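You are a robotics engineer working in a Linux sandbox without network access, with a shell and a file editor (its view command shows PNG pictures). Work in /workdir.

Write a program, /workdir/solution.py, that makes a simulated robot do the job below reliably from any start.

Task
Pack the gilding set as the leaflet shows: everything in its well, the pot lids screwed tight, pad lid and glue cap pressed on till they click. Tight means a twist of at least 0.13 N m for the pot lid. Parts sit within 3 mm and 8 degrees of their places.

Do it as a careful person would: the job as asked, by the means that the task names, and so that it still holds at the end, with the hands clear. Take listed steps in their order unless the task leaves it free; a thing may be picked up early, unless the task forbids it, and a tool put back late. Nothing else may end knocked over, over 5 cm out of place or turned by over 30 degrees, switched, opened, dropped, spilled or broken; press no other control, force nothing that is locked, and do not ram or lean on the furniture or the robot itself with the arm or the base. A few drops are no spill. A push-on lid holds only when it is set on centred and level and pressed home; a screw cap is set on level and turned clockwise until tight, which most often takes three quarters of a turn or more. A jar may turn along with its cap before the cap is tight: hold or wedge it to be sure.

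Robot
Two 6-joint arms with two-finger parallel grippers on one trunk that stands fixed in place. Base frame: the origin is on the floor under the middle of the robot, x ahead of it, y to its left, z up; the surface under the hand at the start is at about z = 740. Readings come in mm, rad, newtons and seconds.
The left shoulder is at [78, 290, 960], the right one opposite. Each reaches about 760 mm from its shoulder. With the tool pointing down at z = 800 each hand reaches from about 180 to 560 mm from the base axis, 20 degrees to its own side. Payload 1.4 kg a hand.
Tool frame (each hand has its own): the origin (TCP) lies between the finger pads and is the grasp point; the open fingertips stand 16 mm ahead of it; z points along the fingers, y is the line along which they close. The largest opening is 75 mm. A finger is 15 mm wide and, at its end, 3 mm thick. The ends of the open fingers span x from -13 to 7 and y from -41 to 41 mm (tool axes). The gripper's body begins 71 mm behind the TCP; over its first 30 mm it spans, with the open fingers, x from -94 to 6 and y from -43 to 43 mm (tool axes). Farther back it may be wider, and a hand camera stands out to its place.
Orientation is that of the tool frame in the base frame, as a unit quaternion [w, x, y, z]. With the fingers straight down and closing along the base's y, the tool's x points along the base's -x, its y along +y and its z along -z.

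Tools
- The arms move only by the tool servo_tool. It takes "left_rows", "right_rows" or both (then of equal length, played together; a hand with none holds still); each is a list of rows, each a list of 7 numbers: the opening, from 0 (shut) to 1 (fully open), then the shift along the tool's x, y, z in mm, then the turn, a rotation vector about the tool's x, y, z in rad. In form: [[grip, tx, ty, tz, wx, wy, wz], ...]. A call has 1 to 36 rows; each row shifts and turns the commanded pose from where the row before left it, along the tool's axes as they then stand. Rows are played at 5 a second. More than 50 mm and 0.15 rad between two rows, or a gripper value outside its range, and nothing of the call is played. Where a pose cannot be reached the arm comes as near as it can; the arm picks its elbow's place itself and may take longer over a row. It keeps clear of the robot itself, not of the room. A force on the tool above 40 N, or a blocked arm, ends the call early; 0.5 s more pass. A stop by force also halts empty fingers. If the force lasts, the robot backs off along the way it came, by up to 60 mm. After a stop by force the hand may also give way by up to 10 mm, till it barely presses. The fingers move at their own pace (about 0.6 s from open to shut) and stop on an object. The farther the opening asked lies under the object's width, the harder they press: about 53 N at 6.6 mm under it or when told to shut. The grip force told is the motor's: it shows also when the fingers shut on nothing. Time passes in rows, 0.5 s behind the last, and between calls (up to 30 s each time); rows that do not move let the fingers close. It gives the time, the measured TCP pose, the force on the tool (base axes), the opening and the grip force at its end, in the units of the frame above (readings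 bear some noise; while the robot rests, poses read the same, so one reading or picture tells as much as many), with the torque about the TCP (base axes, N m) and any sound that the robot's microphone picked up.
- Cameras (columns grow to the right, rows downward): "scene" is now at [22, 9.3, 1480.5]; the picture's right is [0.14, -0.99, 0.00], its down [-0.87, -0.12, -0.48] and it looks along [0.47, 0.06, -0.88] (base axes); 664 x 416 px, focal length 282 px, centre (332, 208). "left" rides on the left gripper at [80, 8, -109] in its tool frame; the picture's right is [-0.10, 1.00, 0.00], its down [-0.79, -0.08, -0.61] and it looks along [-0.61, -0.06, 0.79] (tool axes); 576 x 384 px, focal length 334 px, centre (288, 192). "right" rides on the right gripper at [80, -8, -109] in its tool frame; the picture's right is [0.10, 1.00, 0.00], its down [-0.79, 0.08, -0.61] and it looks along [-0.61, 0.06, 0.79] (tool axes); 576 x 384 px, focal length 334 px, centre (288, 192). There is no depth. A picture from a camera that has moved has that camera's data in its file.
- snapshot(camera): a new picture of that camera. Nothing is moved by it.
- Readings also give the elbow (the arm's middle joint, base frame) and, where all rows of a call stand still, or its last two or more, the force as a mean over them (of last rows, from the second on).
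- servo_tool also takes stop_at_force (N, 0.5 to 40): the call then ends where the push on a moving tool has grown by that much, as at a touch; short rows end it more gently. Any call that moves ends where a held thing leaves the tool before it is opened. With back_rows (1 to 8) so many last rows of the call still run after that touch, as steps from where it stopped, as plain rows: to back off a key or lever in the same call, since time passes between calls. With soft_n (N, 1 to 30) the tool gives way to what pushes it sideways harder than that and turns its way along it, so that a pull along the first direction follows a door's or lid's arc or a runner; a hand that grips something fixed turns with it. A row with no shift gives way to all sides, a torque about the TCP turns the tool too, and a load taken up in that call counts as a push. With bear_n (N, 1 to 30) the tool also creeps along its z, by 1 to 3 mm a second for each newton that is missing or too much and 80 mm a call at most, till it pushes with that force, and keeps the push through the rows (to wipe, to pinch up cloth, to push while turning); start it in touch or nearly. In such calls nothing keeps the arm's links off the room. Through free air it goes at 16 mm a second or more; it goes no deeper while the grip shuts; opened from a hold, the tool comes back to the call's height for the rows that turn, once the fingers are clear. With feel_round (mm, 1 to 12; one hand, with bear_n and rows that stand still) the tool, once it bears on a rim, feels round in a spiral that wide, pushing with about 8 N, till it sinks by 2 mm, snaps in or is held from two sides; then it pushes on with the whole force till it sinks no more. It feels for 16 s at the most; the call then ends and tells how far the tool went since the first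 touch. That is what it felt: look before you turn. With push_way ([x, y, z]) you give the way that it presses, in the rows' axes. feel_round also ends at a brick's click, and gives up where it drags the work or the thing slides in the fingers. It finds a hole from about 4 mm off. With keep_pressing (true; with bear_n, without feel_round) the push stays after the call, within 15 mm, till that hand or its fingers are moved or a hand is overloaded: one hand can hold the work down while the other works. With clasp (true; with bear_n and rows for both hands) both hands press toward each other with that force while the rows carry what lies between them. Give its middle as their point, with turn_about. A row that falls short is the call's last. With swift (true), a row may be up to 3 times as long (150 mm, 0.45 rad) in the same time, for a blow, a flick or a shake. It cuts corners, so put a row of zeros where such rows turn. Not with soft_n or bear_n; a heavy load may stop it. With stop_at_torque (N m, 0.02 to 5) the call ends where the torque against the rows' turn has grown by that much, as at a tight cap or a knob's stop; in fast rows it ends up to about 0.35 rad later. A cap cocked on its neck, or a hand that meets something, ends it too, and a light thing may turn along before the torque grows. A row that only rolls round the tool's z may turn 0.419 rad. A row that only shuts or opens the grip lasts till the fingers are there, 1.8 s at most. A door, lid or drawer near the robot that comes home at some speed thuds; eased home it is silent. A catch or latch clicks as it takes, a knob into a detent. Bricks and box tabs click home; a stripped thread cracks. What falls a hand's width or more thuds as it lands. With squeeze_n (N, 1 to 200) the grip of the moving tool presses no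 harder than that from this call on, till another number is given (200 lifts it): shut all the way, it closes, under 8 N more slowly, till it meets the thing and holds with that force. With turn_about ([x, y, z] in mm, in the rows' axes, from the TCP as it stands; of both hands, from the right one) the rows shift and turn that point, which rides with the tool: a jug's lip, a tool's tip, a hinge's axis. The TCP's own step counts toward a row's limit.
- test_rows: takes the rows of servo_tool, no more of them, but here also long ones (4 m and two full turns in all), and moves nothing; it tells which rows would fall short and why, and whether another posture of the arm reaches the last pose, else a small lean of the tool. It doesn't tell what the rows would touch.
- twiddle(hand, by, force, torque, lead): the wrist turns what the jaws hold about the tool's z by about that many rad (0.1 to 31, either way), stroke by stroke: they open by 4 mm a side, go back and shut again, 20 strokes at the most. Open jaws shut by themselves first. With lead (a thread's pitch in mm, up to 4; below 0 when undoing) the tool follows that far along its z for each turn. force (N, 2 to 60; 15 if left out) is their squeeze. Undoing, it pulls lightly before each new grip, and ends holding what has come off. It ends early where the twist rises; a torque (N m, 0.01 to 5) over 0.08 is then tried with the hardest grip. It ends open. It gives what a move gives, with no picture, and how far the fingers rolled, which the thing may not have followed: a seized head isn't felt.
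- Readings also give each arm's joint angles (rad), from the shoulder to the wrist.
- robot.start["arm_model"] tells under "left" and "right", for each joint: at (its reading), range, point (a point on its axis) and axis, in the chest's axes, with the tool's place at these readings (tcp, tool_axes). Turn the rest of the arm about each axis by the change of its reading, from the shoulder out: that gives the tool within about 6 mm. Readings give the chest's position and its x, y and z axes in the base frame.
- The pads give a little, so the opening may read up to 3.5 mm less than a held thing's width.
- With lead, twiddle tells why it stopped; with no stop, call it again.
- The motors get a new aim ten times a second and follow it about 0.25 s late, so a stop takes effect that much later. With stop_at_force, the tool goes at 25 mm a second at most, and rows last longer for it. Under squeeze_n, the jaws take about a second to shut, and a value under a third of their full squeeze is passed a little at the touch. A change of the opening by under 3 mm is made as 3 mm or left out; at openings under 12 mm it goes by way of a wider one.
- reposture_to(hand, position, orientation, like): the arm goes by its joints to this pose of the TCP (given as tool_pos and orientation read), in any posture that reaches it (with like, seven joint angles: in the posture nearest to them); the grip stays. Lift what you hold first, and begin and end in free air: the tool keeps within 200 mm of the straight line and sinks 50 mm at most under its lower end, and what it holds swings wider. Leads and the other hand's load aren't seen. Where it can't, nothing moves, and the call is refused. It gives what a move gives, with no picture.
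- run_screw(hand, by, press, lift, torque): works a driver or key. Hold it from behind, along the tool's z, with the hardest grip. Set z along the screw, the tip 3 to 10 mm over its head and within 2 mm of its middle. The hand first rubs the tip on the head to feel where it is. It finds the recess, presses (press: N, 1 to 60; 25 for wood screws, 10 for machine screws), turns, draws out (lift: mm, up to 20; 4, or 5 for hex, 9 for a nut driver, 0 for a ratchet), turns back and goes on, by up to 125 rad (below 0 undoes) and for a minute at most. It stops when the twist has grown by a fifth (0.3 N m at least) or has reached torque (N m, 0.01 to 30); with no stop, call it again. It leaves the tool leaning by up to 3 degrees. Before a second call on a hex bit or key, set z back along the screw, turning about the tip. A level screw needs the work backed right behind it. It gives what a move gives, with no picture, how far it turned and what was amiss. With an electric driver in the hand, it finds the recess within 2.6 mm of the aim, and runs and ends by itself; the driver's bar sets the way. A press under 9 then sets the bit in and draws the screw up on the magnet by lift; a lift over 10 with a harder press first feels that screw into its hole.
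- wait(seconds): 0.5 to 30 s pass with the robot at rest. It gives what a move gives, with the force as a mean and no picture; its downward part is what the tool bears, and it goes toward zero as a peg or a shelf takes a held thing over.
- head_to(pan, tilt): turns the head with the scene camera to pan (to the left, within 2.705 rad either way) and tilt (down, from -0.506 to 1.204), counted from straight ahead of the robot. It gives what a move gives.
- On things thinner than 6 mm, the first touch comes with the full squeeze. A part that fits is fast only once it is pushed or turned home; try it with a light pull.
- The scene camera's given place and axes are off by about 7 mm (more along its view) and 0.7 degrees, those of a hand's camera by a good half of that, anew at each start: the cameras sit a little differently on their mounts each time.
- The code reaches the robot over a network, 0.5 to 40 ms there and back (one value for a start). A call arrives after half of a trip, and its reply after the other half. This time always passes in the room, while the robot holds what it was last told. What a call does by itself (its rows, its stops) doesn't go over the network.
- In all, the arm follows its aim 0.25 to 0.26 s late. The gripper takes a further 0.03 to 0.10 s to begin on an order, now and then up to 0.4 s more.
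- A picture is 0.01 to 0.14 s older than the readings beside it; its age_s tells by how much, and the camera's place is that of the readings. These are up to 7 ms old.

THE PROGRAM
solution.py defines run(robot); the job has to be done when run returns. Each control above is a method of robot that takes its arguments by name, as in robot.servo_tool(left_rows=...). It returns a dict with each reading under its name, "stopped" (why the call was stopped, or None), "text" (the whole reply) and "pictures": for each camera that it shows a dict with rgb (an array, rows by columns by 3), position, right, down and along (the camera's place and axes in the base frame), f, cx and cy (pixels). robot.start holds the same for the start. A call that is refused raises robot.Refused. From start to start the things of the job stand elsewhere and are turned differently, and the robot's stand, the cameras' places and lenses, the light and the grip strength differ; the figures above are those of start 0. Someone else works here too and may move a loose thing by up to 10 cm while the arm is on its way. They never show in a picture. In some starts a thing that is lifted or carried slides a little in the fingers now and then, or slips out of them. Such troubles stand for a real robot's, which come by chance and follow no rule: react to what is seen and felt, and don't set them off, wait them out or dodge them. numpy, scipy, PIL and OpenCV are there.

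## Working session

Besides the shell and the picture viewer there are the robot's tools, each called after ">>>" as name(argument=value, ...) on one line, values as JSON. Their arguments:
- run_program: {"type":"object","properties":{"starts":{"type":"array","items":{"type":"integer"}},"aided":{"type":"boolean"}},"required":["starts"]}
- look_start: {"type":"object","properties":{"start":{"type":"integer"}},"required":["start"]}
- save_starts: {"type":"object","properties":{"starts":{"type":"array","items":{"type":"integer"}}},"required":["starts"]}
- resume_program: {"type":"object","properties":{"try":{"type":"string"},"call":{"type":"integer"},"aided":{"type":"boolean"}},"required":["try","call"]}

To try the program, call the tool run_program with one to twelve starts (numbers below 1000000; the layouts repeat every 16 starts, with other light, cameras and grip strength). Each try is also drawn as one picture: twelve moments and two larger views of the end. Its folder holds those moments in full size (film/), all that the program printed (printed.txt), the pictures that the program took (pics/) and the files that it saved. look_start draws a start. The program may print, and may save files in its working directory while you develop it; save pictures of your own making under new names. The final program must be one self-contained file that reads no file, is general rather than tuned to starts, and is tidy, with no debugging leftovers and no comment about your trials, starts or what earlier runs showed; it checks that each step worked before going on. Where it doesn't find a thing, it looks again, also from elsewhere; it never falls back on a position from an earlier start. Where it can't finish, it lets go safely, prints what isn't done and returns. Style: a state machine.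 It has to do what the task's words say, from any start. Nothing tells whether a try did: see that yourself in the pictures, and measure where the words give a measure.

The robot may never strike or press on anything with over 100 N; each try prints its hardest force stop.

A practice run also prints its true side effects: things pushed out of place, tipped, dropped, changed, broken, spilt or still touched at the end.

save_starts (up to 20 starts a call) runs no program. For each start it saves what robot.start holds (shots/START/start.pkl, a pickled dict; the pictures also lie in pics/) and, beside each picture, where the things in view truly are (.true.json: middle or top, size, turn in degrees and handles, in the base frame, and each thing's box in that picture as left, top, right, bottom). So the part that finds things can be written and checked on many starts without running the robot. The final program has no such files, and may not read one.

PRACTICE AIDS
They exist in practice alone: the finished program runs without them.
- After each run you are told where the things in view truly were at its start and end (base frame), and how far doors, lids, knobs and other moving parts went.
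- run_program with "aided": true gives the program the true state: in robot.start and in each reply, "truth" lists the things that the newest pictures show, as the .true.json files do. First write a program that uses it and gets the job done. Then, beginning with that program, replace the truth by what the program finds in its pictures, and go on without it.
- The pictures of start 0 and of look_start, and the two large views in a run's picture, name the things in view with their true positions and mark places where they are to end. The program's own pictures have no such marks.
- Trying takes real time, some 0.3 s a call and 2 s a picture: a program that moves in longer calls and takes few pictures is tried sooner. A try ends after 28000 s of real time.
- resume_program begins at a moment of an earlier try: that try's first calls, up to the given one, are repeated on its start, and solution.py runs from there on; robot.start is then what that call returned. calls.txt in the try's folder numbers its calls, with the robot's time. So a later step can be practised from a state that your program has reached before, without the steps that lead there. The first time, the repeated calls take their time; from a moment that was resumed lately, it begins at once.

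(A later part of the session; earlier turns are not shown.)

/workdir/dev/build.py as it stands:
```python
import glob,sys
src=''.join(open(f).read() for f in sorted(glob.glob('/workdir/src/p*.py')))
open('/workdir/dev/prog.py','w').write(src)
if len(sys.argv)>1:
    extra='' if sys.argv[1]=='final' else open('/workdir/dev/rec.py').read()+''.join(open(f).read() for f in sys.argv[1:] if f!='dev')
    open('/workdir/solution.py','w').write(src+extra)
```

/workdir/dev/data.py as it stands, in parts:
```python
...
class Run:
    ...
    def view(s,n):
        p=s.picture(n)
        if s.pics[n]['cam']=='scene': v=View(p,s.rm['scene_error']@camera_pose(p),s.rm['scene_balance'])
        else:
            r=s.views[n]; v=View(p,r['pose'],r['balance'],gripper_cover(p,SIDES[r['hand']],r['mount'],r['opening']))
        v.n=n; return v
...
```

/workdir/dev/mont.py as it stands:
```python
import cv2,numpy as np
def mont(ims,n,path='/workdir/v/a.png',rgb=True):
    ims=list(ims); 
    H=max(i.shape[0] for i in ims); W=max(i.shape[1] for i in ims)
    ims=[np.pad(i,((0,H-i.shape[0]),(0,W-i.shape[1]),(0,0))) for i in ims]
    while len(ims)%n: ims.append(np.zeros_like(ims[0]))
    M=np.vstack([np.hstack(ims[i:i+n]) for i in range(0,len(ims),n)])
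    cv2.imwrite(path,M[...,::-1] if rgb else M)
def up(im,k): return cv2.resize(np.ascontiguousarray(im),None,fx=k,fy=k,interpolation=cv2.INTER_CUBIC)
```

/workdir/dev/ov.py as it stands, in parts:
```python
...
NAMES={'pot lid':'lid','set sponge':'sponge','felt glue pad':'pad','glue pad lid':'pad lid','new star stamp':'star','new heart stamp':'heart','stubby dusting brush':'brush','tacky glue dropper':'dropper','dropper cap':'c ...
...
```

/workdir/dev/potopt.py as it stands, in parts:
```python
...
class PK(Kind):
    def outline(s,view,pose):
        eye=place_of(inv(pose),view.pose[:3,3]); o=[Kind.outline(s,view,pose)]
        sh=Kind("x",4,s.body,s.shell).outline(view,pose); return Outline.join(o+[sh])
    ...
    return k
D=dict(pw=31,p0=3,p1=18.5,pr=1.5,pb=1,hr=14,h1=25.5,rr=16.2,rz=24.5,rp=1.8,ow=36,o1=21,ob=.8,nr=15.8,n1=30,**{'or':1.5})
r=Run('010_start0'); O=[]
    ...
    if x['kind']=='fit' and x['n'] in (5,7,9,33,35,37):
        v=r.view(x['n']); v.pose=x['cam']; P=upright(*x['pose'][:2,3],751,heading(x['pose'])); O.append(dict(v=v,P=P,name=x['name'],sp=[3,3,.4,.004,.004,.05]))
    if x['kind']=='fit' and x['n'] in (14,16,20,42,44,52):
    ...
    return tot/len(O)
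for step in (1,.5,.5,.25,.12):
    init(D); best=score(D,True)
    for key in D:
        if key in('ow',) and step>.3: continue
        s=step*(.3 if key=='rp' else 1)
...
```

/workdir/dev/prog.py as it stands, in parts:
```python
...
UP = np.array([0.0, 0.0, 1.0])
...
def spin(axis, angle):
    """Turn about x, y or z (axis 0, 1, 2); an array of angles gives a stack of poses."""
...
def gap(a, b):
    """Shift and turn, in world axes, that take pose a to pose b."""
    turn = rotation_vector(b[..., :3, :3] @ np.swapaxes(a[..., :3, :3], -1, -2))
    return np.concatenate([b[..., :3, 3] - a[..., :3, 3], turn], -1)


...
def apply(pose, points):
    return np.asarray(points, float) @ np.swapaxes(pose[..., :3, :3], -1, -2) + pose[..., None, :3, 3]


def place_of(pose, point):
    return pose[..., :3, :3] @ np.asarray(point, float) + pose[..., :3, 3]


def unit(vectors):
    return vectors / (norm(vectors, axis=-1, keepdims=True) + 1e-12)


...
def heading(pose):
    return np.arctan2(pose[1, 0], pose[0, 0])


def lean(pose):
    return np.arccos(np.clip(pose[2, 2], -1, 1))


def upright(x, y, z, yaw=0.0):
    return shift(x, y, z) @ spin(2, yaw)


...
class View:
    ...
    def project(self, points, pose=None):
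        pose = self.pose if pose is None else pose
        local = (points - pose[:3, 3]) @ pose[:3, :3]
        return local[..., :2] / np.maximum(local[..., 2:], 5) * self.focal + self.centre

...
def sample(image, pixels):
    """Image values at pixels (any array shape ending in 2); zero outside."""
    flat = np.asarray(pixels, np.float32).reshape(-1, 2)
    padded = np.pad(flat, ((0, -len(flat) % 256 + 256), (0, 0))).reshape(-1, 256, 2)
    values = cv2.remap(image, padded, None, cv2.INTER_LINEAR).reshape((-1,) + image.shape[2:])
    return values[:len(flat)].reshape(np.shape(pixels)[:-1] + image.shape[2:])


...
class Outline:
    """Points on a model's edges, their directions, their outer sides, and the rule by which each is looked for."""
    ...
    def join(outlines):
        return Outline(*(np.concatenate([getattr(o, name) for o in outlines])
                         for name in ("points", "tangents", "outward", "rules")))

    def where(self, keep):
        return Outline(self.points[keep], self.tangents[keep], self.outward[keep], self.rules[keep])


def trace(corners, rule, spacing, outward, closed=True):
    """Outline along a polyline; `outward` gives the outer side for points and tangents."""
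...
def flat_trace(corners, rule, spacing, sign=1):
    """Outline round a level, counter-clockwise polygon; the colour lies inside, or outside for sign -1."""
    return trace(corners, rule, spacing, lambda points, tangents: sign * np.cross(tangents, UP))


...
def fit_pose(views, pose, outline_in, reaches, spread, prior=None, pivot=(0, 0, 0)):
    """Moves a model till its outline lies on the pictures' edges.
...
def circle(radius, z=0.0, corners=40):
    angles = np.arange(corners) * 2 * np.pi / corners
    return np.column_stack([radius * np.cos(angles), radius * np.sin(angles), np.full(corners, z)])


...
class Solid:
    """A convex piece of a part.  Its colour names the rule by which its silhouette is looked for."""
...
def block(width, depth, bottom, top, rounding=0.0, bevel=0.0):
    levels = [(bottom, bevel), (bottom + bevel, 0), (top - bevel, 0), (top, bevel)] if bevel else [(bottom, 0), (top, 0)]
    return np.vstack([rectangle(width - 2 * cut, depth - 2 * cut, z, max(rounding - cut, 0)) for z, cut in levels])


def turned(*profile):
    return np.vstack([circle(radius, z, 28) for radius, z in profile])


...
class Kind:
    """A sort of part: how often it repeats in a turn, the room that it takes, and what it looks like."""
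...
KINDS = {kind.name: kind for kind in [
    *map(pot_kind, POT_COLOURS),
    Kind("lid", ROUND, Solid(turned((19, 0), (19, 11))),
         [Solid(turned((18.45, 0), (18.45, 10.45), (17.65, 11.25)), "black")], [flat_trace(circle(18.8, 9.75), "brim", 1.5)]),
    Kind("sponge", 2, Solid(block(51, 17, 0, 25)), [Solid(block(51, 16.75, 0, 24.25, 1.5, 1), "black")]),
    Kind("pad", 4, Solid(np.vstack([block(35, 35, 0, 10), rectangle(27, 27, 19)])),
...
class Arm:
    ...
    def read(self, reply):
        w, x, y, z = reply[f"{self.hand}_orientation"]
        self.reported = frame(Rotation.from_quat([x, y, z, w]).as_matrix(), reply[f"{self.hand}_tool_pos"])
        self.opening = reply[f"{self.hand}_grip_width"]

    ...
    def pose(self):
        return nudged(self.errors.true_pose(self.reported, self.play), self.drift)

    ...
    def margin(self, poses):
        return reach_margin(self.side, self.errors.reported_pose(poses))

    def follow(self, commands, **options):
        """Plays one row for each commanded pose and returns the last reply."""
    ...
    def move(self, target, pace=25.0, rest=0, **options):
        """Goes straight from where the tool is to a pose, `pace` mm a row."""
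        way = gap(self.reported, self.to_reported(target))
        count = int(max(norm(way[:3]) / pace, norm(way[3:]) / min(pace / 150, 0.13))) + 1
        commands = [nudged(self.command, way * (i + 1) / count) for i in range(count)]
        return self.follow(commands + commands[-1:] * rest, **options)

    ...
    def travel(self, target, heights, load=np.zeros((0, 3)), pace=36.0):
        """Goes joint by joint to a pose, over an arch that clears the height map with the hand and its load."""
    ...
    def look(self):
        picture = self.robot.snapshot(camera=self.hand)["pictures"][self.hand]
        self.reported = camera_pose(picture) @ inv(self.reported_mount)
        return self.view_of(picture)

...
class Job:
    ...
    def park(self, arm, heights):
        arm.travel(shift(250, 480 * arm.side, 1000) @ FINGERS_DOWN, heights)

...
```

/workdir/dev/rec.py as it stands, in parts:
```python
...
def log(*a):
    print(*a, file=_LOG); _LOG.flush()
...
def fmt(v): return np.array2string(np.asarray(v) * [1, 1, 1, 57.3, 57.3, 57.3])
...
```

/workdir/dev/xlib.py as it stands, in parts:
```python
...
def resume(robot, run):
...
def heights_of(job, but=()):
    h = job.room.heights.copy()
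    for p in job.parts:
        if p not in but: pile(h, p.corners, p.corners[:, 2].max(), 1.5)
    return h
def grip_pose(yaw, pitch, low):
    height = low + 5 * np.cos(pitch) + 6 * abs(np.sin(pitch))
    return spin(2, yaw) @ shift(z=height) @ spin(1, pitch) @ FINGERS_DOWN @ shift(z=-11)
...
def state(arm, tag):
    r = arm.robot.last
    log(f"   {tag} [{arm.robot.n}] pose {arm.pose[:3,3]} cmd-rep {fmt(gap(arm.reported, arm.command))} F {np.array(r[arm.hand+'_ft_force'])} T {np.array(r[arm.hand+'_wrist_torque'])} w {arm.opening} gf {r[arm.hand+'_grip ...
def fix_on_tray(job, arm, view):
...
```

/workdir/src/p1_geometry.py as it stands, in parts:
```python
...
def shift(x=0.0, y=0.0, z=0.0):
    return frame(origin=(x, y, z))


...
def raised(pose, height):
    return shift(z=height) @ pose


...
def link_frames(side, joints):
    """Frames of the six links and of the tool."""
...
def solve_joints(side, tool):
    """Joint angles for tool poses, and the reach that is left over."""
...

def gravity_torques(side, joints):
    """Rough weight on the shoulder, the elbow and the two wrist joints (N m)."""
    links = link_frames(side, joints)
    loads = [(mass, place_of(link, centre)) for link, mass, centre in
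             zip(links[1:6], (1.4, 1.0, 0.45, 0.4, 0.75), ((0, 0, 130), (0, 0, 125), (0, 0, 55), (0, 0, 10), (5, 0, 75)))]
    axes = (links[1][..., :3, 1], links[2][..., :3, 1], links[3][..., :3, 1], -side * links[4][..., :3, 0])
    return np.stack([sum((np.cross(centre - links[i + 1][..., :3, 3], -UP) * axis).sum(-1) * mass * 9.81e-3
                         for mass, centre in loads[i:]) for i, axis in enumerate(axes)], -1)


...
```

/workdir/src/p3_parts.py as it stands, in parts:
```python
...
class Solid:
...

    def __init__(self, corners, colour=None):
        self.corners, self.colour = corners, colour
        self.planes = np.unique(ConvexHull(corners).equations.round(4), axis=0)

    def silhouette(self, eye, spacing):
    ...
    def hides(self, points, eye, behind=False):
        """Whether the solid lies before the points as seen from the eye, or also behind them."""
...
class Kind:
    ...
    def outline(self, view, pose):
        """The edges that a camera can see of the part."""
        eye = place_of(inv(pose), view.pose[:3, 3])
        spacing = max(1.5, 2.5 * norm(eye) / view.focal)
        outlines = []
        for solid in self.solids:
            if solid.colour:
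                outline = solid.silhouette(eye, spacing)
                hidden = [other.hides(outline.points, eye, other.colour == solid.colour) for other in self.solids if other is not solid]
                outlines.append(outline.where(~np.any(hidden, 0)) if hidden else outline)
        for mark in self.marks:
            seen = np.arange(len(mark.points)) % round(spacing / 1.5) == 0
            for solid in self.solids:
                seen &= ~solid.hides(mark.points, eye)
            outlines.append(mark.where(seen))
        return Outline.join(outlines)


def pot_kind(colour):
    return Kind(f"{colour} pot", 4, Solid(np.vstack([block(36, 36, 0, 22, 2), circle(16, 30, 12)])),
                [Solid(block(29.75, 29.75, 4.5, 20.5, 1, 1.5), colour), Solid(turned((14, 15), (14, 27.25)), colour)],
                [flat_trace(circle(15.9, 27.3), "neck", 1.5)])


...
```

View /workdir/v/a.png

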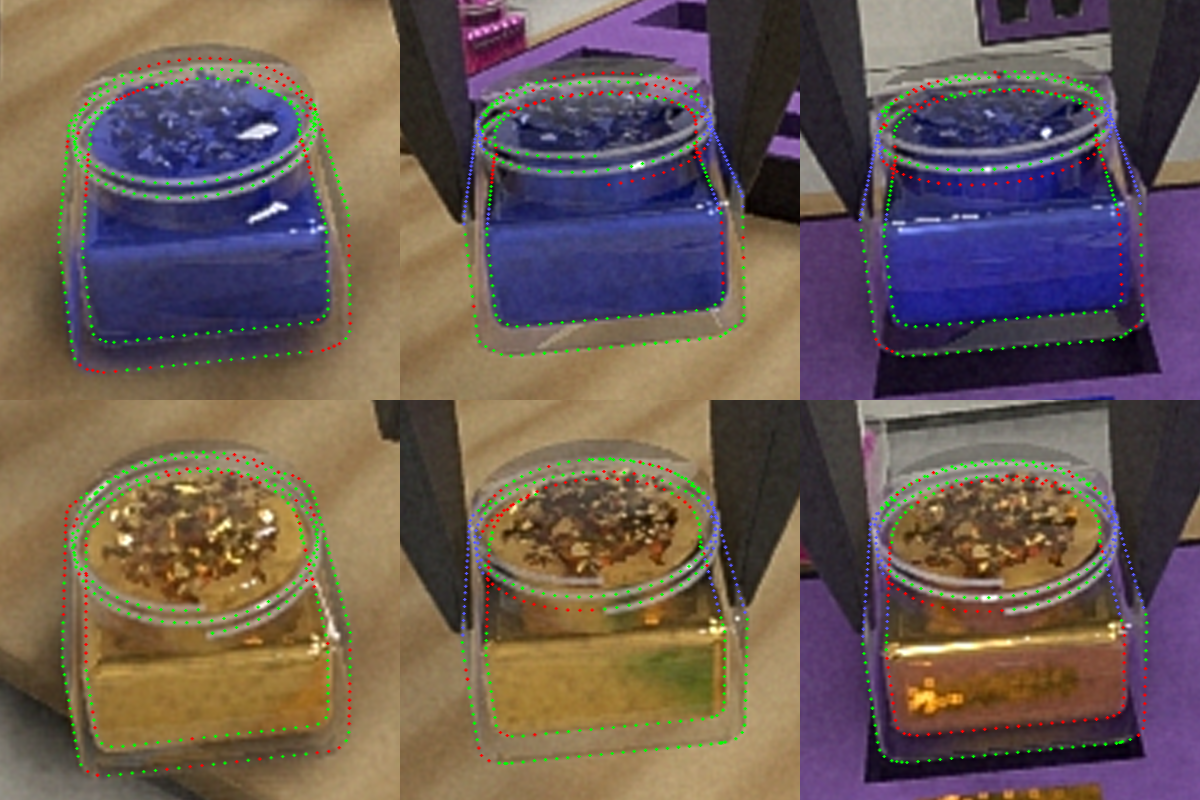

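```bash
cd /workdir/dev; python - <<'E'
s=open('potopt.py').read()
s=s.replace("D=dict(pw=31,p0=3,p1=18.5,pr=1.5,pb=1,hr=14,h1=25.5,rr=16.2,rz=24.5,rp=1.8,ow=36,o1=21,ob=.8,nr=15.8,n1=30,**{'or':1.5})","D=dict(pw=31,p0=2.5,p1=17.5,pr=2,pb=1.5,hr=14,h1=25,rr=16.1,rz=23,rp=2,ow=35.8,o1=20,ob=1.5,nr=15.6,n1=30,**{'or':2})")
s=s.replace("if key in('ow',) and step>.3: continue","if key in('ow','n1','ob','or') and step>.3: continue").replace("(1,.5,.5,.25,.12)","(.5,.5,.25,.25,.12)").replace("sp=[3,3,.4,","sp=[3,3,1,")
open('potopt.py','w').write(s)
E
time python potopt.py
```

```text
0.507 {'pw': 30.5, 'p0': 3.0, 'p1': 18.5, 'pr': 1.5, 'pb': 1.5, 'hr': 14, 'h1': 25, 'rr': 16.1, 'rz': 23, 'rp': 2, 'ow': 35.8, 'o1': 21.0, 'ob': 1.5, 'nr': 14.6, 'n1': 30, 'or': 2}
0.512 {'pw': 30.5, 'p0': 3.0, 'p1': 18.5, 'pr': 1.0, 'pb': 1.5, 'hr': 14, 'h1': 25, 'rr': 16.1, 'rz': 23, 'rp': 2, 'ow': 35.8, 'o1': 21.0, 'ob': 1.5, 'nr': 14.6, 'n1': 30, 'or': 2}
0.518 {'pw': 30.75, 'p0': 3.0, 'p1': 18.5, 'pr': 1.0, 'pb': 1.5, 'hr': 14.25, 'h1': 25, 'rr': 16.1, 'rz': 23, 'rp': 2, 'ow': 35.8, 'o1': 21.25, 'ob': 1.75, 'nr': 14.6, 'n1': 30, 'or': 2}
0.524 {'pw': 30.5, 'p0': 2.75, 'p1': 18.5, 'pr': 1.0, 'pb': 1.5, 'hr': 14.25, 'h1': 25.25, 'rr': 16.1, 'rz': 23, 'rp': 2, 'ow': 35.8, 'o1': 21.25, 'ob': 1.75, 'nr': 14.6, 'n1': 30, 'or': 2.75}
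0.53 {'pw': 30.62, 'p0': 2.75, 'p1': 18.62, 'pr': 1.0, 'pb': 1.5, 'hr': 14.25, 'h1': 25.25, 'rr': 16.1, 'rz': 23, 'rp': 2, 'ow': 35.8, 'o1': 21.13, 'ob': 1.75, 'nr': 14.6, 'n1': 30, 'or': 2.75}
blue pot [ 1.35 -1.77 -0.47] 0.06421635580061355
blue pot [ 0.89 -1.15  0.09] 0.2514618540447666
blue pot [ 0.61 -0.74  0.56] 0.04606697485635916
blue pot [ 2.06 -3.02 -0.72] 1.3647507560759664
blue pot [ 3.48 -0.02 -0.8 ] 2.180614677728652
blue pot [ 3.78  0.11 -0.72] 1.6049804677790527
gold pot [ 0.71 -1.3   0.21] 0.12415400656521841
gold pot [ 0.94 -1.48 -0.25] 0.032556638949181115
gold pot [ 0.88 -0.98  0.16] 0.08798221804368589
gold pot [ 2.76 -3.23 -1.93] 3.472497884291289
gold pot [ 3.73  0.22 -1.52] 1.4619755356360289
gold pot [-0.82 -0.34  0.05] 0.5591811543356482
real	0m27.902s
user	0m27.721s
sys	0m0.120s
```

View /workdir/v/a.png

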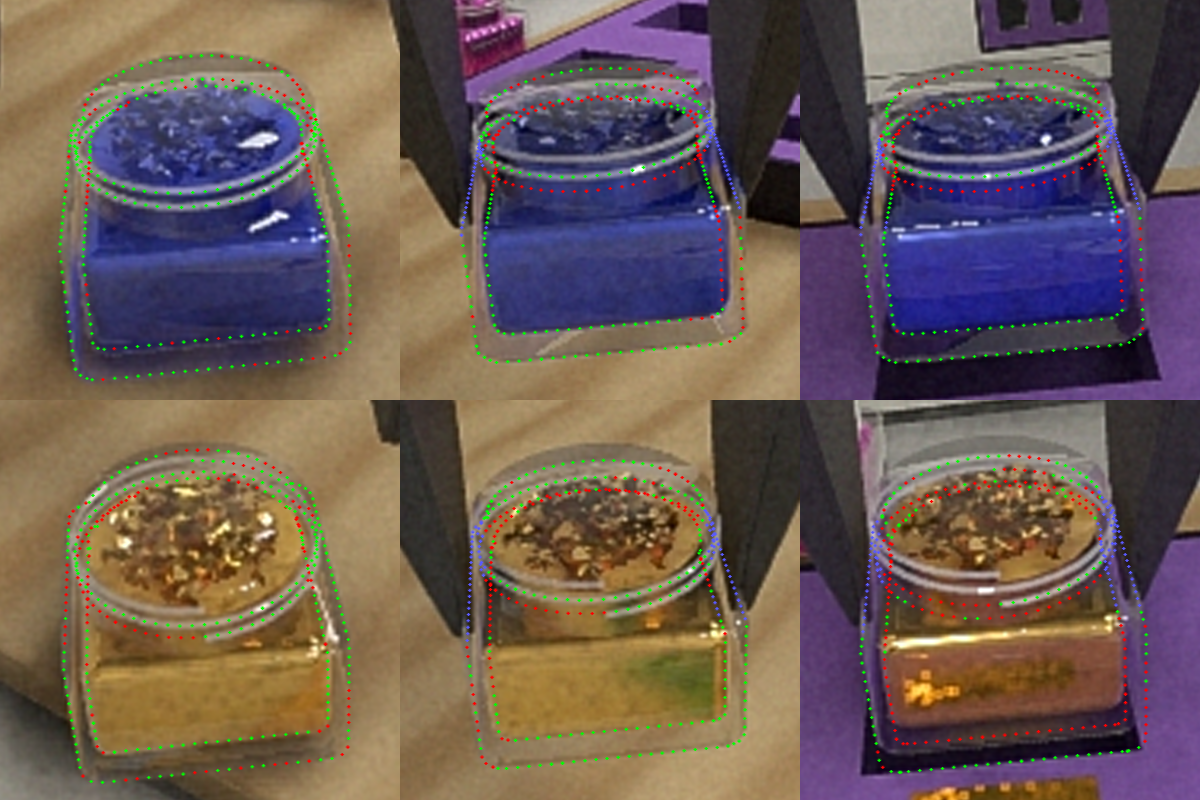

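```bash
cd /workdir/dev; cat > rect.py <<'E'
from ov import *
r=Run('010_start0'); ims=[]
shell=Kind('s',4,KINDS['blue pot'].body,[Solid(block(35.8,35.8,0,20,2,1),'any')])
for x in r.R:
    if x['kind']=='fit' and x['n'] in (7,35):
        v=r.view(x['n']); v.pose=x['cam']; P=upright(*x['pose'][:2,3],751,heading(x['pose']))
        P=max((P@spin(2,k*np.pi/2) for k in range(4)),key=lambda P:P[:3,0]@(v.pose[:3,3]-P[:3,3]))
        def ol(view,pose):
            o=shell.outline(view,pose); return o.where(o.points[:,2]<17)
        f=fit_pose([v],P,ol,(6,3,2,1.5),[3,3,.2,.002,.002,.05]); print(gap(P,f.pose),f.share); P=f.pose
        for d in (18,15.5,0,-15.3):
            y,z=np.meshgrid(np.arange(-20,20,1/8),np.arange(36,-3,-1/8)); im=sample(v.rgb,v.project(apply(P,np.stack([np.full(y.size,d),y.ravel(),z.ravel()],1)))).reshape(*y.shape,3)
            im=np.clip((im-20)*1.5,0,255).astype(np.uint8)
            for zz in range(0,36,2):
                cv2.line(im,(150,int((36-zz)*8)),(156 if zz%10 else 170,int((36-zz)*8)),(255,0,0) if zz%10==0 else (0,255,0))
            for yy in range(-18,19,2): cv2.line(im,(int((yy+20)*8),200),(int((yy+20)*8),206 if yy%10 else 214),(255,0,0))
            ims.append(im)
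mont(ims,4)
E
python rect.py
```

```text
[ 1.14 -1.86 -0.    0.   -0.   -0.03] 0.7515376806259155
[ 0.01 -0.56 -0.01  0.   -0.   -0.02] 0.510590700481249
```

View /workdir/v/a.png

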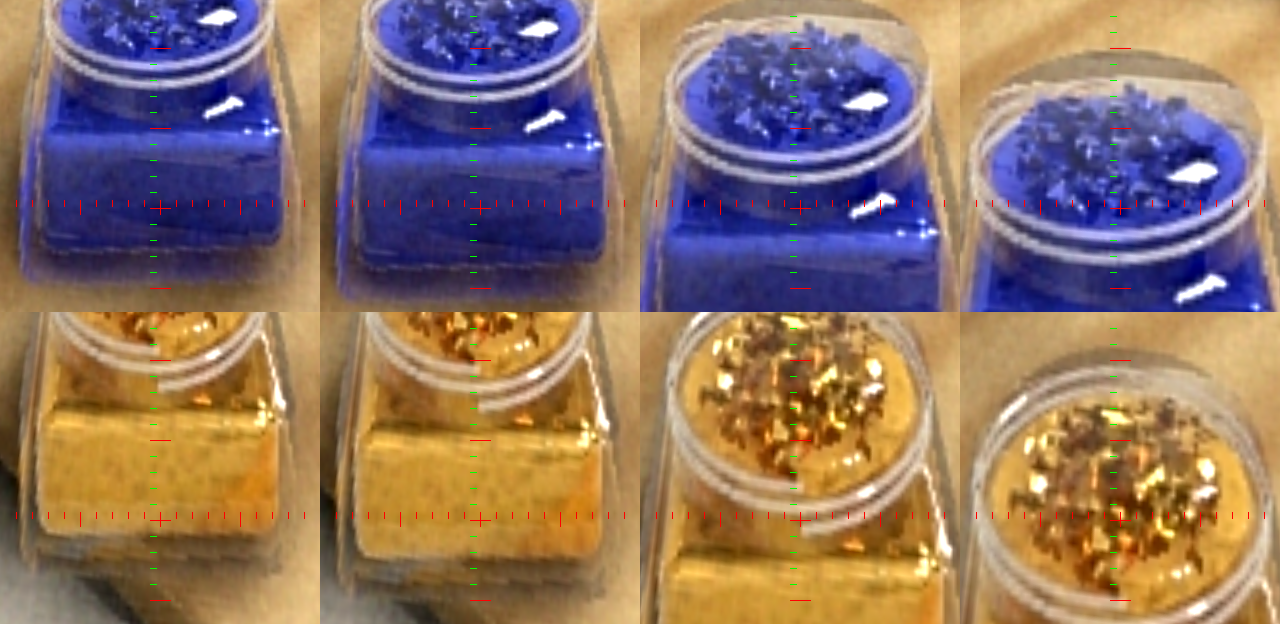

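```bash
cd /workdir/dev; cat > potev.py <<'E'
from ov import *
import prog
r=Run('010_start0'); W=r.room.tray@inv(upright(482,50.3,768,-np.pi/2)); O=[]
for x in r.R:
    if x['kind']=='fit' and x['n'] not in (31,59):
        v=r.view(x['n']); v.pose=x['cam']; t=[t for t in r.pics[x['n']]['truth'] if NAMES.get(t['name'])==x['name']][0]
        O.append(dict(v=v,P=x['pose'],name=x['name'],t=t,c=place_of(W,t['centre']),n=x['n']))
class PK(Kind):
    def outline(s,view,pose):
        sh=Kind("x",4,s.body,s.shell).outline(view,pose); return Outline.join([Kind.outline(s,view,pose),sh])
def thread(r,z0,p):
    a=np.linspace(0,4*np.pi,80); c=np.column_stack([r*np.cos(a),r*np.sin(a),z0+p*a/(2*np.pi)])
    return trace(c,"rim",1.5,lambda points,_:unit(points*[1,1,0])+UP*.5,False)
def pk(c,marks,pw=31,p0=3,h1=25.2,ow=35.8):
    k=PK(c+' pot',4,KINDS['blue pot'].body,[Solid(block(pw,pw,p0,18.4,1.2,1.2),c),Solid(turned((14.2,15),(14.2,h1)),c)],marks)
    k.shell=[Solid(block(ow,ow,0,21,2.2,1.5),'any'),Solid(turned((15.3,15),(15.3,30)),'any')]
    return k
pv=(0,0,15)
for tag,kw,n in (('none',dict(marks=[]),1),('ring',dict(marks=[flat_trace(circle(16.1,25),'neck',1.5)]),1),('helix',dict(marks=[thread(16.1,22.8,2.25)]),4)):
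    E=[]
    for o in O:
        k=pk(o['name'][:-4],**kw); P=o['P'].copy(); P[:3,3]+=o['c']-place_of(P,pv) if o['n'] not in (5,7,9,14,33,35,37,42) else 0
        sp=[3,3,3,.05,.05,.05]
        f=max((fit_pose([o['v']],P@spin(2,i*np.pi/2),k.outline,(5,3,2,1.5),sp,pivot=pv) for i in range(n)),key=lambda f:f.count)
        E.append([o['n'],*(place_of(f.pose,pv)-o['c']),np.degrees(lean(f.pose)),o['t']['tilt'],f.share])
    print(tag); print(np.array(E))
E
python potev.py
```

```text
none
[[ 5.   -0.02  0.66 -1.06  3.4   0.    0.78]
 [ 7.   -0.15  0.97 -0.85  0.7   0.    0.69]
 [ 9.   -0.97  1.76 -2.01  2.5   0.    0.53]
 [14.    1.09 -0.58 -1.46  6.16  1.    0.72]
 [16.   -0.2  -0.28  0.23  0.32  2.    0.72]
 [18.    0.13  0.21 -0.15  0.9   2.    0.71]
 [20.    0.79 -0.4  -1.23  1.59  3.    0.71]
 [28.    0.7   0.25 -0.22  2.61  0.    0.72]
 [33.    0.67  0.9  -2.77  2.16  0.    0.67]
 [35.    0.07  1.43 -1.57  2.34  0.    0.65]
 [37.   -0.38  2.22 -1.87  2.88  0.    0.56]
 [42.    1.47  0.69 -2.27  5.37  1.    0.62]
 [44.   -0.18  0.54  0.4   4.23  1.    0.61]
 [46.   -0.24  0.65 -0.45  3.97  2.    0.54]
 [48.    0.72 -0.1  -0.84  1.52  2.    0.47]
 [50.    1.08 -0.67 -1.6   4.37  2.    0.5 ]
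 [52.    1.22 -0.13 -1.39  5.64  2.    0.47]
 [56.   -0.98  0.15  0.52 10.58  7.    0.49]]
ring
[[ 5.   -0.35  1.11 -1.27  1.07  0.    0.79]
 [ 7.   -0.2   1.07 -0.55  0.82  0.    0.79]
 [ 9.   -0.12  0.76 -1.2   2.07  0.    0.6 ]
 [14.    1.34 -0.51 -0.97  2.54  1.    0.65]
 [16.   -0.03 -0.38  0.43  1.14  2.    0.61]
 [18.   -1.31 -0.14  0.6   1.93  2.    0.71]
 [20.   -1.21 -0.77 -0.16  1.94  3.    0.68]
 [28.   -0.73 -0.13  0.54  1.5   0.    0.72]
 [33.    0.09  1.39 -1.41  0.53  0.    0.73]
 [35.   -0.    1.62 -0.97  1.55  0.    0.69]
 [37.   -0.17  2.15 -2.    0.36  0.    0.49]
 [42.    1.79  0.25 -2.71  4.46  1.    0.58]
 [44.   -0.5   0.59  0.8   0.55  1.    0.63]
 [46.   -0.55  0.59 -0.25  0.27  2.    0.57]
 [48.   -0.23 -0.14  0.05  0.27  2.    0.53]
 [50.   -0.52 -0.09  0.36  0.37  2.    0.58]
 [52.   -0.    0.16  0.26  0.47  2.    0.54]
 [56.   -1.57  0.07  0.92  6.5   7.    0.57]]
helix
[[ 5.   -0.08  0.76 -1.11  1.07  0.    0.75]
 [ 7.   -0.04  0.71 -0.99  4.36  0.    0.68]
 [ 9.   -1.    2.   -0.96  0.57  0.    0.48]
 [14.    1.16 -0.36 -0.53  0.99  1.    0.6 ]
 [16.   -0.95 -0.12  0.65  1.67  2.    0.7 ]
 [18.    0.56  0.36 -0.65  1.33  2.    0.63]
 [20.   -1.16 -0.6  -0.24  2.53  3.    0.76]
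 [28.   -0.39  0.09  0.22  0.25  0.    0.72]
 [33.   -0.25  1.8  -0.46  0.89  0.    0.73]
 [35.    0.06  1.65 -1.25  0.6   0.    0.65]
 [37.   -0.64  2.54 -1.58  2.92  0.    0.57]
 [42.    2.03 -0.09 -3.07  3.33  1.    0.66]
 [44.   -0.29  0.55  0.45  1.62  1.    0.68]
 [46.    0.88  0.62 -0.46  2.38  2.    0.68]
 [48.   -0.38 -0.15  0.29  1.97  2.    0.58]
 [50.   -0.64 -0.03  0.49  1.75  2.    0.65]
 [52.   -0.2   0.16  0.51  1.62  2.    0.63]
 [56.    0.08  0.29  0.58  7.47  7.    0.67]]
```

```bash
cd /workdir; python - <<'E'
s=open('src/p3_parts.py').read()
s=s.replace('''    def __init__(self, corners, colour=None):
        self.corners, self.colour = corners, colour
''','''    def __init__(self, corners, colour=None, clear=False):
        self.corners, self.colour, self.clear = corners, colour, clear
''')
s=s.replace('''            if solid.colour:
                outline = solid.silhouette(eye, spacing)
                hidden = [other.hides(outline.points, eye, other.colour == solid.colour) for other in self.solids if other is not solid]
                outlines.append(outline.where(~np.any(hidden, 0)) if hidden else outline)
''','''            outline = solid.silhouette(eye, spacing)
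            for other in self.solids:
                if other is not solid and other.clear == solid.clear:
                    outline = outline.where(~other.hides(outline.points, eye, other.colour == solid.colour))
            outlines.append(outline)
''')
s=s.replace('''                seen &= ~solid.hides(mark.points, eye)
''','''                seen &= solid.clear | ~solid.hides(mark.points, eye)
''')
s=s.replace('''[Solid(block(29.75, 29.75, 4.5, 20.5, 1, 1.5), colour), Solid(turned((14, 15), (14, 27.25)), colour)],
                [flat_trace(circle(15.9, 27.3), "neck", 1.5)])''','''[Solid(block(31, 31, 3, 18.4, 1.2, 1.2), colour), Solid(turned((14.2, 15), (14.2, 25.2)), colour),
                 Solid(block(35.8, 35.8, 0, 21, 2.2, 1.5), "any", True), Solid(turned((15.3, 15), (15.3, 30)), "any", True)],
                [flat_trace(circle(16.1, 25), "neck", 1.5)])''').replace("block(36, 36, 0, 22, 2), circle(16, 30, 12)","block(36, 36, 0, 21, 2), circle(15.5, 30, 12)")
open('src/p3_parts.py','w').write(s)
s=open('src/p1_geometry.py').read()
s=s.replace('''def gravity_torques(''','''def joint_torques(side, joints, point, wrench):
    """What the joints must give (N m) for a force (N) and a torque (N m) at a point of the tool."""
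    poses = link_frames(side, joints + 1e-4 * np.eye(7, 6))[-1] @ shift(*point)
    return gap(poses[6], poses[:6]) * [10, 10, 10, 1e4, 1e4, 1e4] @ wrench


def gravity_torques(''')
open('src/p1_geometry.py','w').write(s)
E
cat > dev/x_e2.py <<'E'
def run(robot):
    robot, job = resume(robot, "009_start0")
    K = np.array([80, 80, 80, 10, 10, 10.])
    for hand, uv, pitch, yaw in (("left", (-65, 0), -25, -30), ("right", (110, -3), -12, 20), ("right", (-20, -5), -35, 60)):
        arm = job.arms[hand]; arm.grip = 0
        P = shift(*place_of(job.room.tray, (*uv, 0))) @ grip_pose(np.radians(yaw), np.radians(pitch), 0)
        log(hand, "margin", arm.margin(P))
        arm.travel(raised(P, 40), heights_of(job))
        v = arm.look(); fix_on_tray(job, arm, v)
        arm.move(raised(P, 8), pace=10, rest=1); arm.move(raised(P, 1), pace=5, rest=1); state(arm, "above")
        v = arm.look(); fix_on_tray(job, arm, v)
        q0 = solve_joints(arm.side, arm.reported)[0]; c0 = solve_joints(arm.side, arm.command)[0]; P0 = arm.pose
        for f in (2, 5, 10, 15, 20, 25, 15, 0):
            dq = joint_torques(arm.side, q0, (0, 0, 16), np.array([0, 0, -f, 0, 0, 0])) / K
            c = solve_joints(arm.side, arm.command)[0]
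            cmds = list(link_frames(arm.side, np.linspace(c, c0 + dq, 7)[1:])[-1])
            r = arm.follow(cmds + cmds[-1:] * 3)
            q = solve_joints(arm.side, arm.reported)[0]; w = np.array([*r[hand + "_mean force"], *r[hand + "_wrist_torque"]])
            tau = joint_torques(arm.side, q, (0, 0, 0), -w)
            d = solve_joints(arm.side, cmds[-1])[0] - q - (c0 - q0)
            log(f, "moved", fmt(gap(P0, arm.pose)), "w", w, "cmd dz", round(cmds[-1][2, 3] - arm.reported[2, 3]), "tau", tau, "dq", np.degrees(d), "K", (tau / d).round(0))
            if f in (10, 25): v = arm.look(); fix_on_tray(job, arm, v); log("   true moved", fmt(gap(P0, arm.pose)))
            if r["stopped"]: break
        arm.move(raised(P, 40), pace=10, rest=1)
        job.park(arm, heights_of(job))
E
python dev/build.py dev/xlib.py dev/x_e2.py
```

```text
(no output)
```

>>> resume_program(try="009_start0", call=94)

```text
start 0: the program ran to its end; ended at 252 s after 54 calls; force stops 0; side effects: none; picture: runs/011_start0/film.png
truly, at the start (base frame, mm): magenta flake pot middle [598.0, 124.0, 766.0], turned -96.0 degrees; gold flake pot middle [398.0, 407.0, 766.0], turned 132.0 degrees; blue flake pot middle [422.0, 301.0, 766.0], turned -143.0 degrees; green flake pot middle [308.0, 442.0, 760.0], turned 102.0 degrees; set sponge middle [547.0, -198.0, 763.0], turned -128.0 degrees; set sponge middle [326.0, -236.0, 763.0], turned 66.0 degrees; felt glue pad middle [280.0, -93.0, 757.0], turned -145.0 degrees; new star stamp middle [402.0, -303.0, 772.0], turned 57.0 degrees; new heart stamp middle [474.0, -274.0, 772.0], turned -1.0 degrees; tacky glue dropper middle [320.0, -342.0, 770.0], turned -133.0 degrees; stubby dusting brush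 middle [362.0, -62.0, 782.0], turned -108.0 degrees; pot lid middle [332.0, 350.0, 756.0], turned -90.0 degrees; pot lid middle [356.0, 74.0, 756.0], turned 113.0 degrees; pot lid middle [357.0, 261.0, 756.0], turned -108.0 degrees; pot lid middle [507.0, 480.0, 745.0], turned -99.0 degrees; glue pad lid middle [447.0, -230.0, 757.0], turned -90.0 degrees
truly, at the end (base frame, mm): magenta flake pot middle [598.0, 124.0, 766.0], turned -96.0 degrees; gold flake pot middle [398.0, 407.0, 766.0], turned 132.0 degrees; blue flake pot middle [422.0, 301.0, 766.0], turned -143.0 degrees; green flake pot middle [308.0, 443.0, 760.0], turned 101.0 degrees; set sponge middle [547.0, -198.0, 763.0], turned -128.0 degrees; set sponge middle [326.0, -236.0, 763.0], turned 66.0 degrees; felt glue pad middle [280.0, -93.0, 757.0], turned -146.0 degrees; new star stamp middle [402.0, -303.0, 772.0], turned 57.0 degrees; new heart stamp middle [474.0, -274.0, 772.0], turned -1.0 degrees; tacky glue dropper middle [320.0, -342.0, 770.0], turned -133.0 degrees; stubby dusting brush middle [362.0, -62.0, 782.0], turned -108.0 degrees; pot lid middle [332.0, 350.0, 756.0], turned -90.0 degrees; pot lid middle [356.0, 74.0, 756.0], turned 113.0 degrees; pot lid middle [357.0, 261.0, 756.0], turned -108.0 degrees; pot lid middle [507.0, 480.0, 745.0], turned -99.0 degrees; glue pad lid middle [447.0, -230.0, 757.0], turned -90.0 degrees
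```

```bash
cd /workdir; cat runs/011_start0/log.txt runs/011_start0/printed.txt
```

```text
left margin 13.765342627648419
   tray 5 True 1.0 635 drift [ 0.19 -0.01 -0.19  0.05 -0.01  0.04] sd [0.06 0.04 0.07 0.02 0.04 0.03]
   above [7] pose [489.53 132.3  785.19] cmd-rep [ 1.34  1.78 -5.9   0.22  0.55 -0.03] F [-2.9  0.3  0.2] T [ 0.03 -0.05 -0.01] w 0.0 gf 37.3
   tray 8 True 1.0 636 drift [ 0.41 -0.51 -0.05  0.1  -0.08 -0.08] sd [0.04 0.02 0.04 0.02 0.03 0.02]
2 moved [-0.22 -0.21 -0.04  0.05  0.29 -0.08] w [ 0.46 -0.18  3.29  0.02  0.08  0.  ] cmd dz -13 tau [ 0.01  1.44  1.    0.25  0.03 -0.01] dq [-0.01  0.48  0.75  0.35  0.19  0.03] K [-39. 172.  76.  41.   9. -20.]
5 moved [-0.77  0.03 -0.63 -0.02  0.45 -0.09] w [-1.73  0.27  5.95  0.03 -0.04  0.02] cmd dz -23 tau [-0.18  2.33  1.    0.01  0.07 -0.03] dq [0.05 1.39 1.3  1.57 0.47 0.02] K [-217.   96.   44.    0.    9.  -80.]
10 moved [-1.27  0.44 -1.8   0.06  0.78 -0.11] w [ 0.78 -0.74 11.11  0.04  0.01  0.  ] cmd dz -39 tau [-0.17  5.    3.35  0.91  0.11 -0.01] dq [0.09 2.75 2.51 3.35 0.76 0.04] K [-104.  104.   77.   16.    9.  -15.]
   tray 12 True 0.99 633 drift [ 1.89 -0.77  1.78 -0.13 -0.34 -0.02] sd [0.04 0.02 0.04 0.02 0.03 0.02]
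   true moved [ 0.29  0.07 -0.13 -0.13  0.49  0.01]
15 moved [-0.98  0.7  -1.54  0.    0.72 -0.02] w [-0.35 -0.68 15.12  0.07 -0.01  0.  ] cmd dz -52 tau [-0.35  6.55  4.01  0.9   0.17 -0.02] dq [ 0.06  4.22  3.37  5.44  0.88 -0.01] K [-344.   89.   68.    9.   11.   95.]
20 moved [-3.25  1.39 -3.17  0.33  1.34 -0.05] w [ 0.39 -0.04 20.14  0.02  0.04 -0.01] cmd dz -63 tau [ 0.04  8.74  5.44  1.22  0.13 -0.01] dq [-0.13  5.59  4.5   6.9   1.03 -0.1 ] K [-20.  90.  69.  10.   7.   4.]
25 moved [-4.91  2.44 -4.92  0.51  1.67  0.01] w [ 1.04 -0.43 24.87  0.01 -0.04  0.  ] cmd dz -72 tau [ 0.01 10.96  7.    1.72  0.15 -0.01] dq [-0.06  7.08  5.29  8.92  1.18 -0.16] K [-11.  89.  76.  11.   7.   3.]
   tray 16 False 0.07 45 drift [ 1.89 -0.77  1.78 -0.13 -0.34 -0.02] sd [0.21 0.06 0.23 0.08 0.21 0.07]
   true moved [-4.66  2.51 -5.28  0.53  1.73  0.03]
15 moved [-0.78  0.72 -1.18  0.09  0.77  0.04] w [-0.08  0.08 15.76  0.04 -0.02  0.02] cmd dz -52 tau [ 0.04  6.85  4.19  0.94  0.05 -0.01] dq [-0.04  4.19  3.54  5.17  0.74 -0.08] K [-54.  94.  68.  10.   4.  10.]
0 moved [ 1.77 -0.42  2.24 -0.2   0.12  0.08] w [ 0.41 -0.13  1.62  0.04  0.05  0.02] cmd dz -6 tau [ 0.04  0.72  0.54  0.14 -0.02 -0.01] dq [-0.05 -0.23  0.63 -0.81  0.07 -0.13] K [ -46. -182.   49.  -10.  -18.    6.]
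right margin 5.900465779244831
   tray 22 True 1.0 577 drift [-0.11  1.03 -0.4   0.19  0.05  0.16] sd [0.08 0.05 0.12 0.03 0.05 0.03]
   above [24] pose [491.16 -47.43 786.77] cmd-rep [-1.06  2.28 -6.55 -0.24  0.09  0.21] F [-0.3  0.5  0.2] T [0.03 0.02 0.  ] w 0.0 gf 41.3
   tray 25 True 1.0 457 drift [ 0.17  0.46 -0.37  0.15  0.03  0.23] sd [0.05 0.04 0.09 0.03 0.05 0.03]
2 moved [-1.31 -0.52 -2.15 -0.06 -0.03  0.05] w [ 3.76  2.16  2.61 -0.04  0.02 -0.04] cmd dz -11 tau [ 0.05  1.93  2.03  1.05 -0.01 -0.07] dq [-0.06  0.82 -0.44  0.82  0.02 -0.06] K [ -47.  135. -266.   74.  -26.   72.]
5 moved [-1.99  0.2  -2.63 -0.26  0.24  0.15] w [0.92 0.27 4.42 0.   0.1  0.01] cmd dz -21 tau [ 0.1   2.12  1.31  0.18  0.05 -0.01] dq [-0.19  1.5   0.62  0.52  0.14 -0.22] K [-31.  81. 122.  20.  19.   2.]
10 moved [-2.16 -0.44 -4.12 -0.33  0.03  0.13] w [ 1.93  1.09 10.93 -0.05  0.11  0.05] cmd dz -36 tau [-0.04  5.33  3.32  0.53  0.1   0.01] dq [-0.19  3.31  0.92  1.61  0.2  -0.26] K [ 11.  92. 207.  19.  29.  -2.]
   tray 29 True 1.0 456 drift [ 1.06  0.73  1.78  0.36 -0.15  0.03] sd [0.05 0.04 0.09 0.03 0.05 0.03]
   true moved [-0.95 -0.56 -2.02 -0.12 -0.07 -0.19]
15 moved [-1.25 -0.23 -3.03 -0.37  0.03 -0.11] w [ 0.34  0.37 13.88 -0.03  0.07 -0.06] cmd dz -51 tau [-0.01  6.44  3.51  0.17  0.12 -0.09] dq [-0.23  4.61  2.3   1.63  0.28 -0.36] K [ 3. 80. 87.  6. 24. 15.]
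20 moved [-1.88 -1.1  -4.2  -0.46 -0.09 -0.14] w [-0.76  0.11 19.03 -0.04  0.    0.02] cmd dz -65 tau [-0.25  8.67  4.47  0.01  0.18 -0.02] dq [-0.23  6.47  2.57  2.59  0.38 -0.37] K [ 62.  77. 100.   0.  27.   2.]
25 moved [-3.07 -2.37 -6.42 -0.86  0.29 -0.16] w [ 0.03  0.99 22.94 -0.05  0.04 -0.01] cmd dz -77 tau [-0.39 10.6   5.7   0.23  0.26 -0.07] dq [-0.23  7.81  3.6   2.68  0.46 -0.31] K [100.  78.  91.   5.  32.  13.]
   tray 33 True 0.99 452 drift [ 2.96  2.7   5.98  0.71 -0.74  0.23] sd [0.05 0.04 0.09 0.03 0.05 0.03]
   true moved [-1.03 -0.48 -2.16 -0.53 -0.27 -0.07]
15 moved [ 0.72  1.47  1.1  -0.19 -0.72  0.05] w [ 1.33  1.22 14.27 -0.05  0.04  0.03] cmd dz -51 tau [-0.22  6.86  4.04  0.5   0.14 -0.02] dq [-0.28  4.67  2.17  1.74  0.03 -0.24] K [ 44.  84. 107.  17. 231.   4.]
0 moved [ 0.8   1.71  4.66  0.05 -0.79  0.03] w [-1.67 -1.   -0.14 -0.01 -0.05  0.02] cmd dz -5 tau [-0.01 -0.36 -0.63 -0.44 -0.04  0.04] dq [-0.23  0.1  -0.59  0.23 -0.5  -0.16] K [   2. -205.   61. -111.    4.  -16.]
right margin 8.007918730233223
   tray 39 True 1.0 458 drift [ 0.62 -0.51 -0.5   0.09  0.02 -0.03] sd [0.07 0.09 0.08 0.04 0.05 0.04]
   above [41] pose [485.86  77.45 785.45] cmd-rep [-0.29  1.83 -6.41 -0.3   0.25  0.39] F [-2.5 -2.3 -0.1] T [-0.02 -0.01 -0.01] w 0.0 gf 40.8
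   tray 42 True 1.0 483 drift [ 0.86 -0.19 -0.28  0.03 -0.11  0.1 ] sd [0.03 0.06 0.04 0.03 0.03 0.03]
2 moved [-1.7  -1.39 -1.68 -0.45  0.24  0.07] w [-0.66 -0.74  1.93  0.04 -0.01 -0.01] cmd dz -17 tau [ 0.07  0.89  0.33  0.01  0.05 -0.03] dq [-0.06  0.75  0.32  0.93  0.13  0.1 ] K [-64.  68.  59.   0.  22. -15.]
5 moved [-1.6  -2.18 -2.58 -0.43  0.12 -0.01] w [-0.05  0.19  5.25  0.   -0.01  0.01] cmd dz -33 tau [-0.11  2.81  1.74  0.54  0.15 -0.  ] dq [-0.01  1.99  0.64  3.23  0.55 -0.04] K [475.  81. 155.  10.  16.   2.]
10 moved [-2.57 -2.89 -4.53 -0.69  0.39  0.01] w [-1.75 -1.19  9.97  0.03 -0.05  0.01] cmd dz -57 tau [-0.17  4.98  2.56  0.56  0.3  -0.03] dq [-0.03  3.73  1.9   6.12  1.32  0.05] K [310.  77.  77.   5.  13. -34.]
   tray 46 True 0.99 481 drift [ 1.75  1.61  3.    0.49 -0.41  0.19] sd [0.03 0.06 0.04 0.03 0.03 0.03]
   true moved [-0.88 -0.88 -1.36 -0.32  0.11  0.08]
15 moved [-2.34 -2.84 -3.17 -0.77  0.45  0.12] w [-0.75  0.04 14.86  0.03 -0.02 -0.03] cmd dz -78 tau [-0.26  7.8   4.6   1.31  0.43 -0.08] dq [0.02 5.39 3.42 8.53 1.99 0.06] K [-614.   83.   77.    9.   12.  -72.]
20 moved [-4.52 -4.22 -6.3  -1.02  0.56  0.14] w [ 0.23  0.73 18.36  0.08 -0.03  0.01] cmd dz -95 tau [-0.22  9.86  6.12  1.93  0.53 -0.04] dq [-0.06  7.37  3.86 12.12  2.65 -0.06] K [206.  77.  91.   9.  11.  35.]
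25 moved [-5.4  -5.19 -8.44 -1.41  1.03  0.18] w [-0.61  0.42 23.63  0.1  -0.13 -0.04] cmd dz -110 tau [-0.35 12.54  7.54  2.27  0.65 -0.07] dq [-0.04  8.94  5.49 14.55  3.46  0.04] K [ 567.   80.   79.    9.   11. -104.]
   tray 50 False 0.16 78 drift [ 1.75  1.61  3.    0.49 -0.41  0.19] sd [0.08 0.54 0.3  0.16 0.19 0.06]
   true moved [-4.65 -4.77 -8.55 -1.52  1.01  0.07]
15 moved [-2.88 -2.45 -3.11 -0.56  0.28  0.07] w [-0.25  0.04 14.13  0.   -0.09 -0.04] cmd dz -78 tau [-0.07  7.51  4.54  1.38  0.29 -0.02] dq [-0.04  5.62  2.89  9.1   1.93  0.04] K [ 96.  77.  90.   9.   9. -28.]
0 moved [-0.93  1.62  2.61  0.38 -0.39  0.03] w [-0.31 -0.13  0.11  0.02  0.05  0.01] cmd dz -6 tau [-0.07 -0.02 -0.1  -0.09  0.07 -0.03] dq [-0.17  0.28 -0.7   0.44 -0.26 -0.14] K [ 24.  -5.   8. -11. -15.  14.]
```

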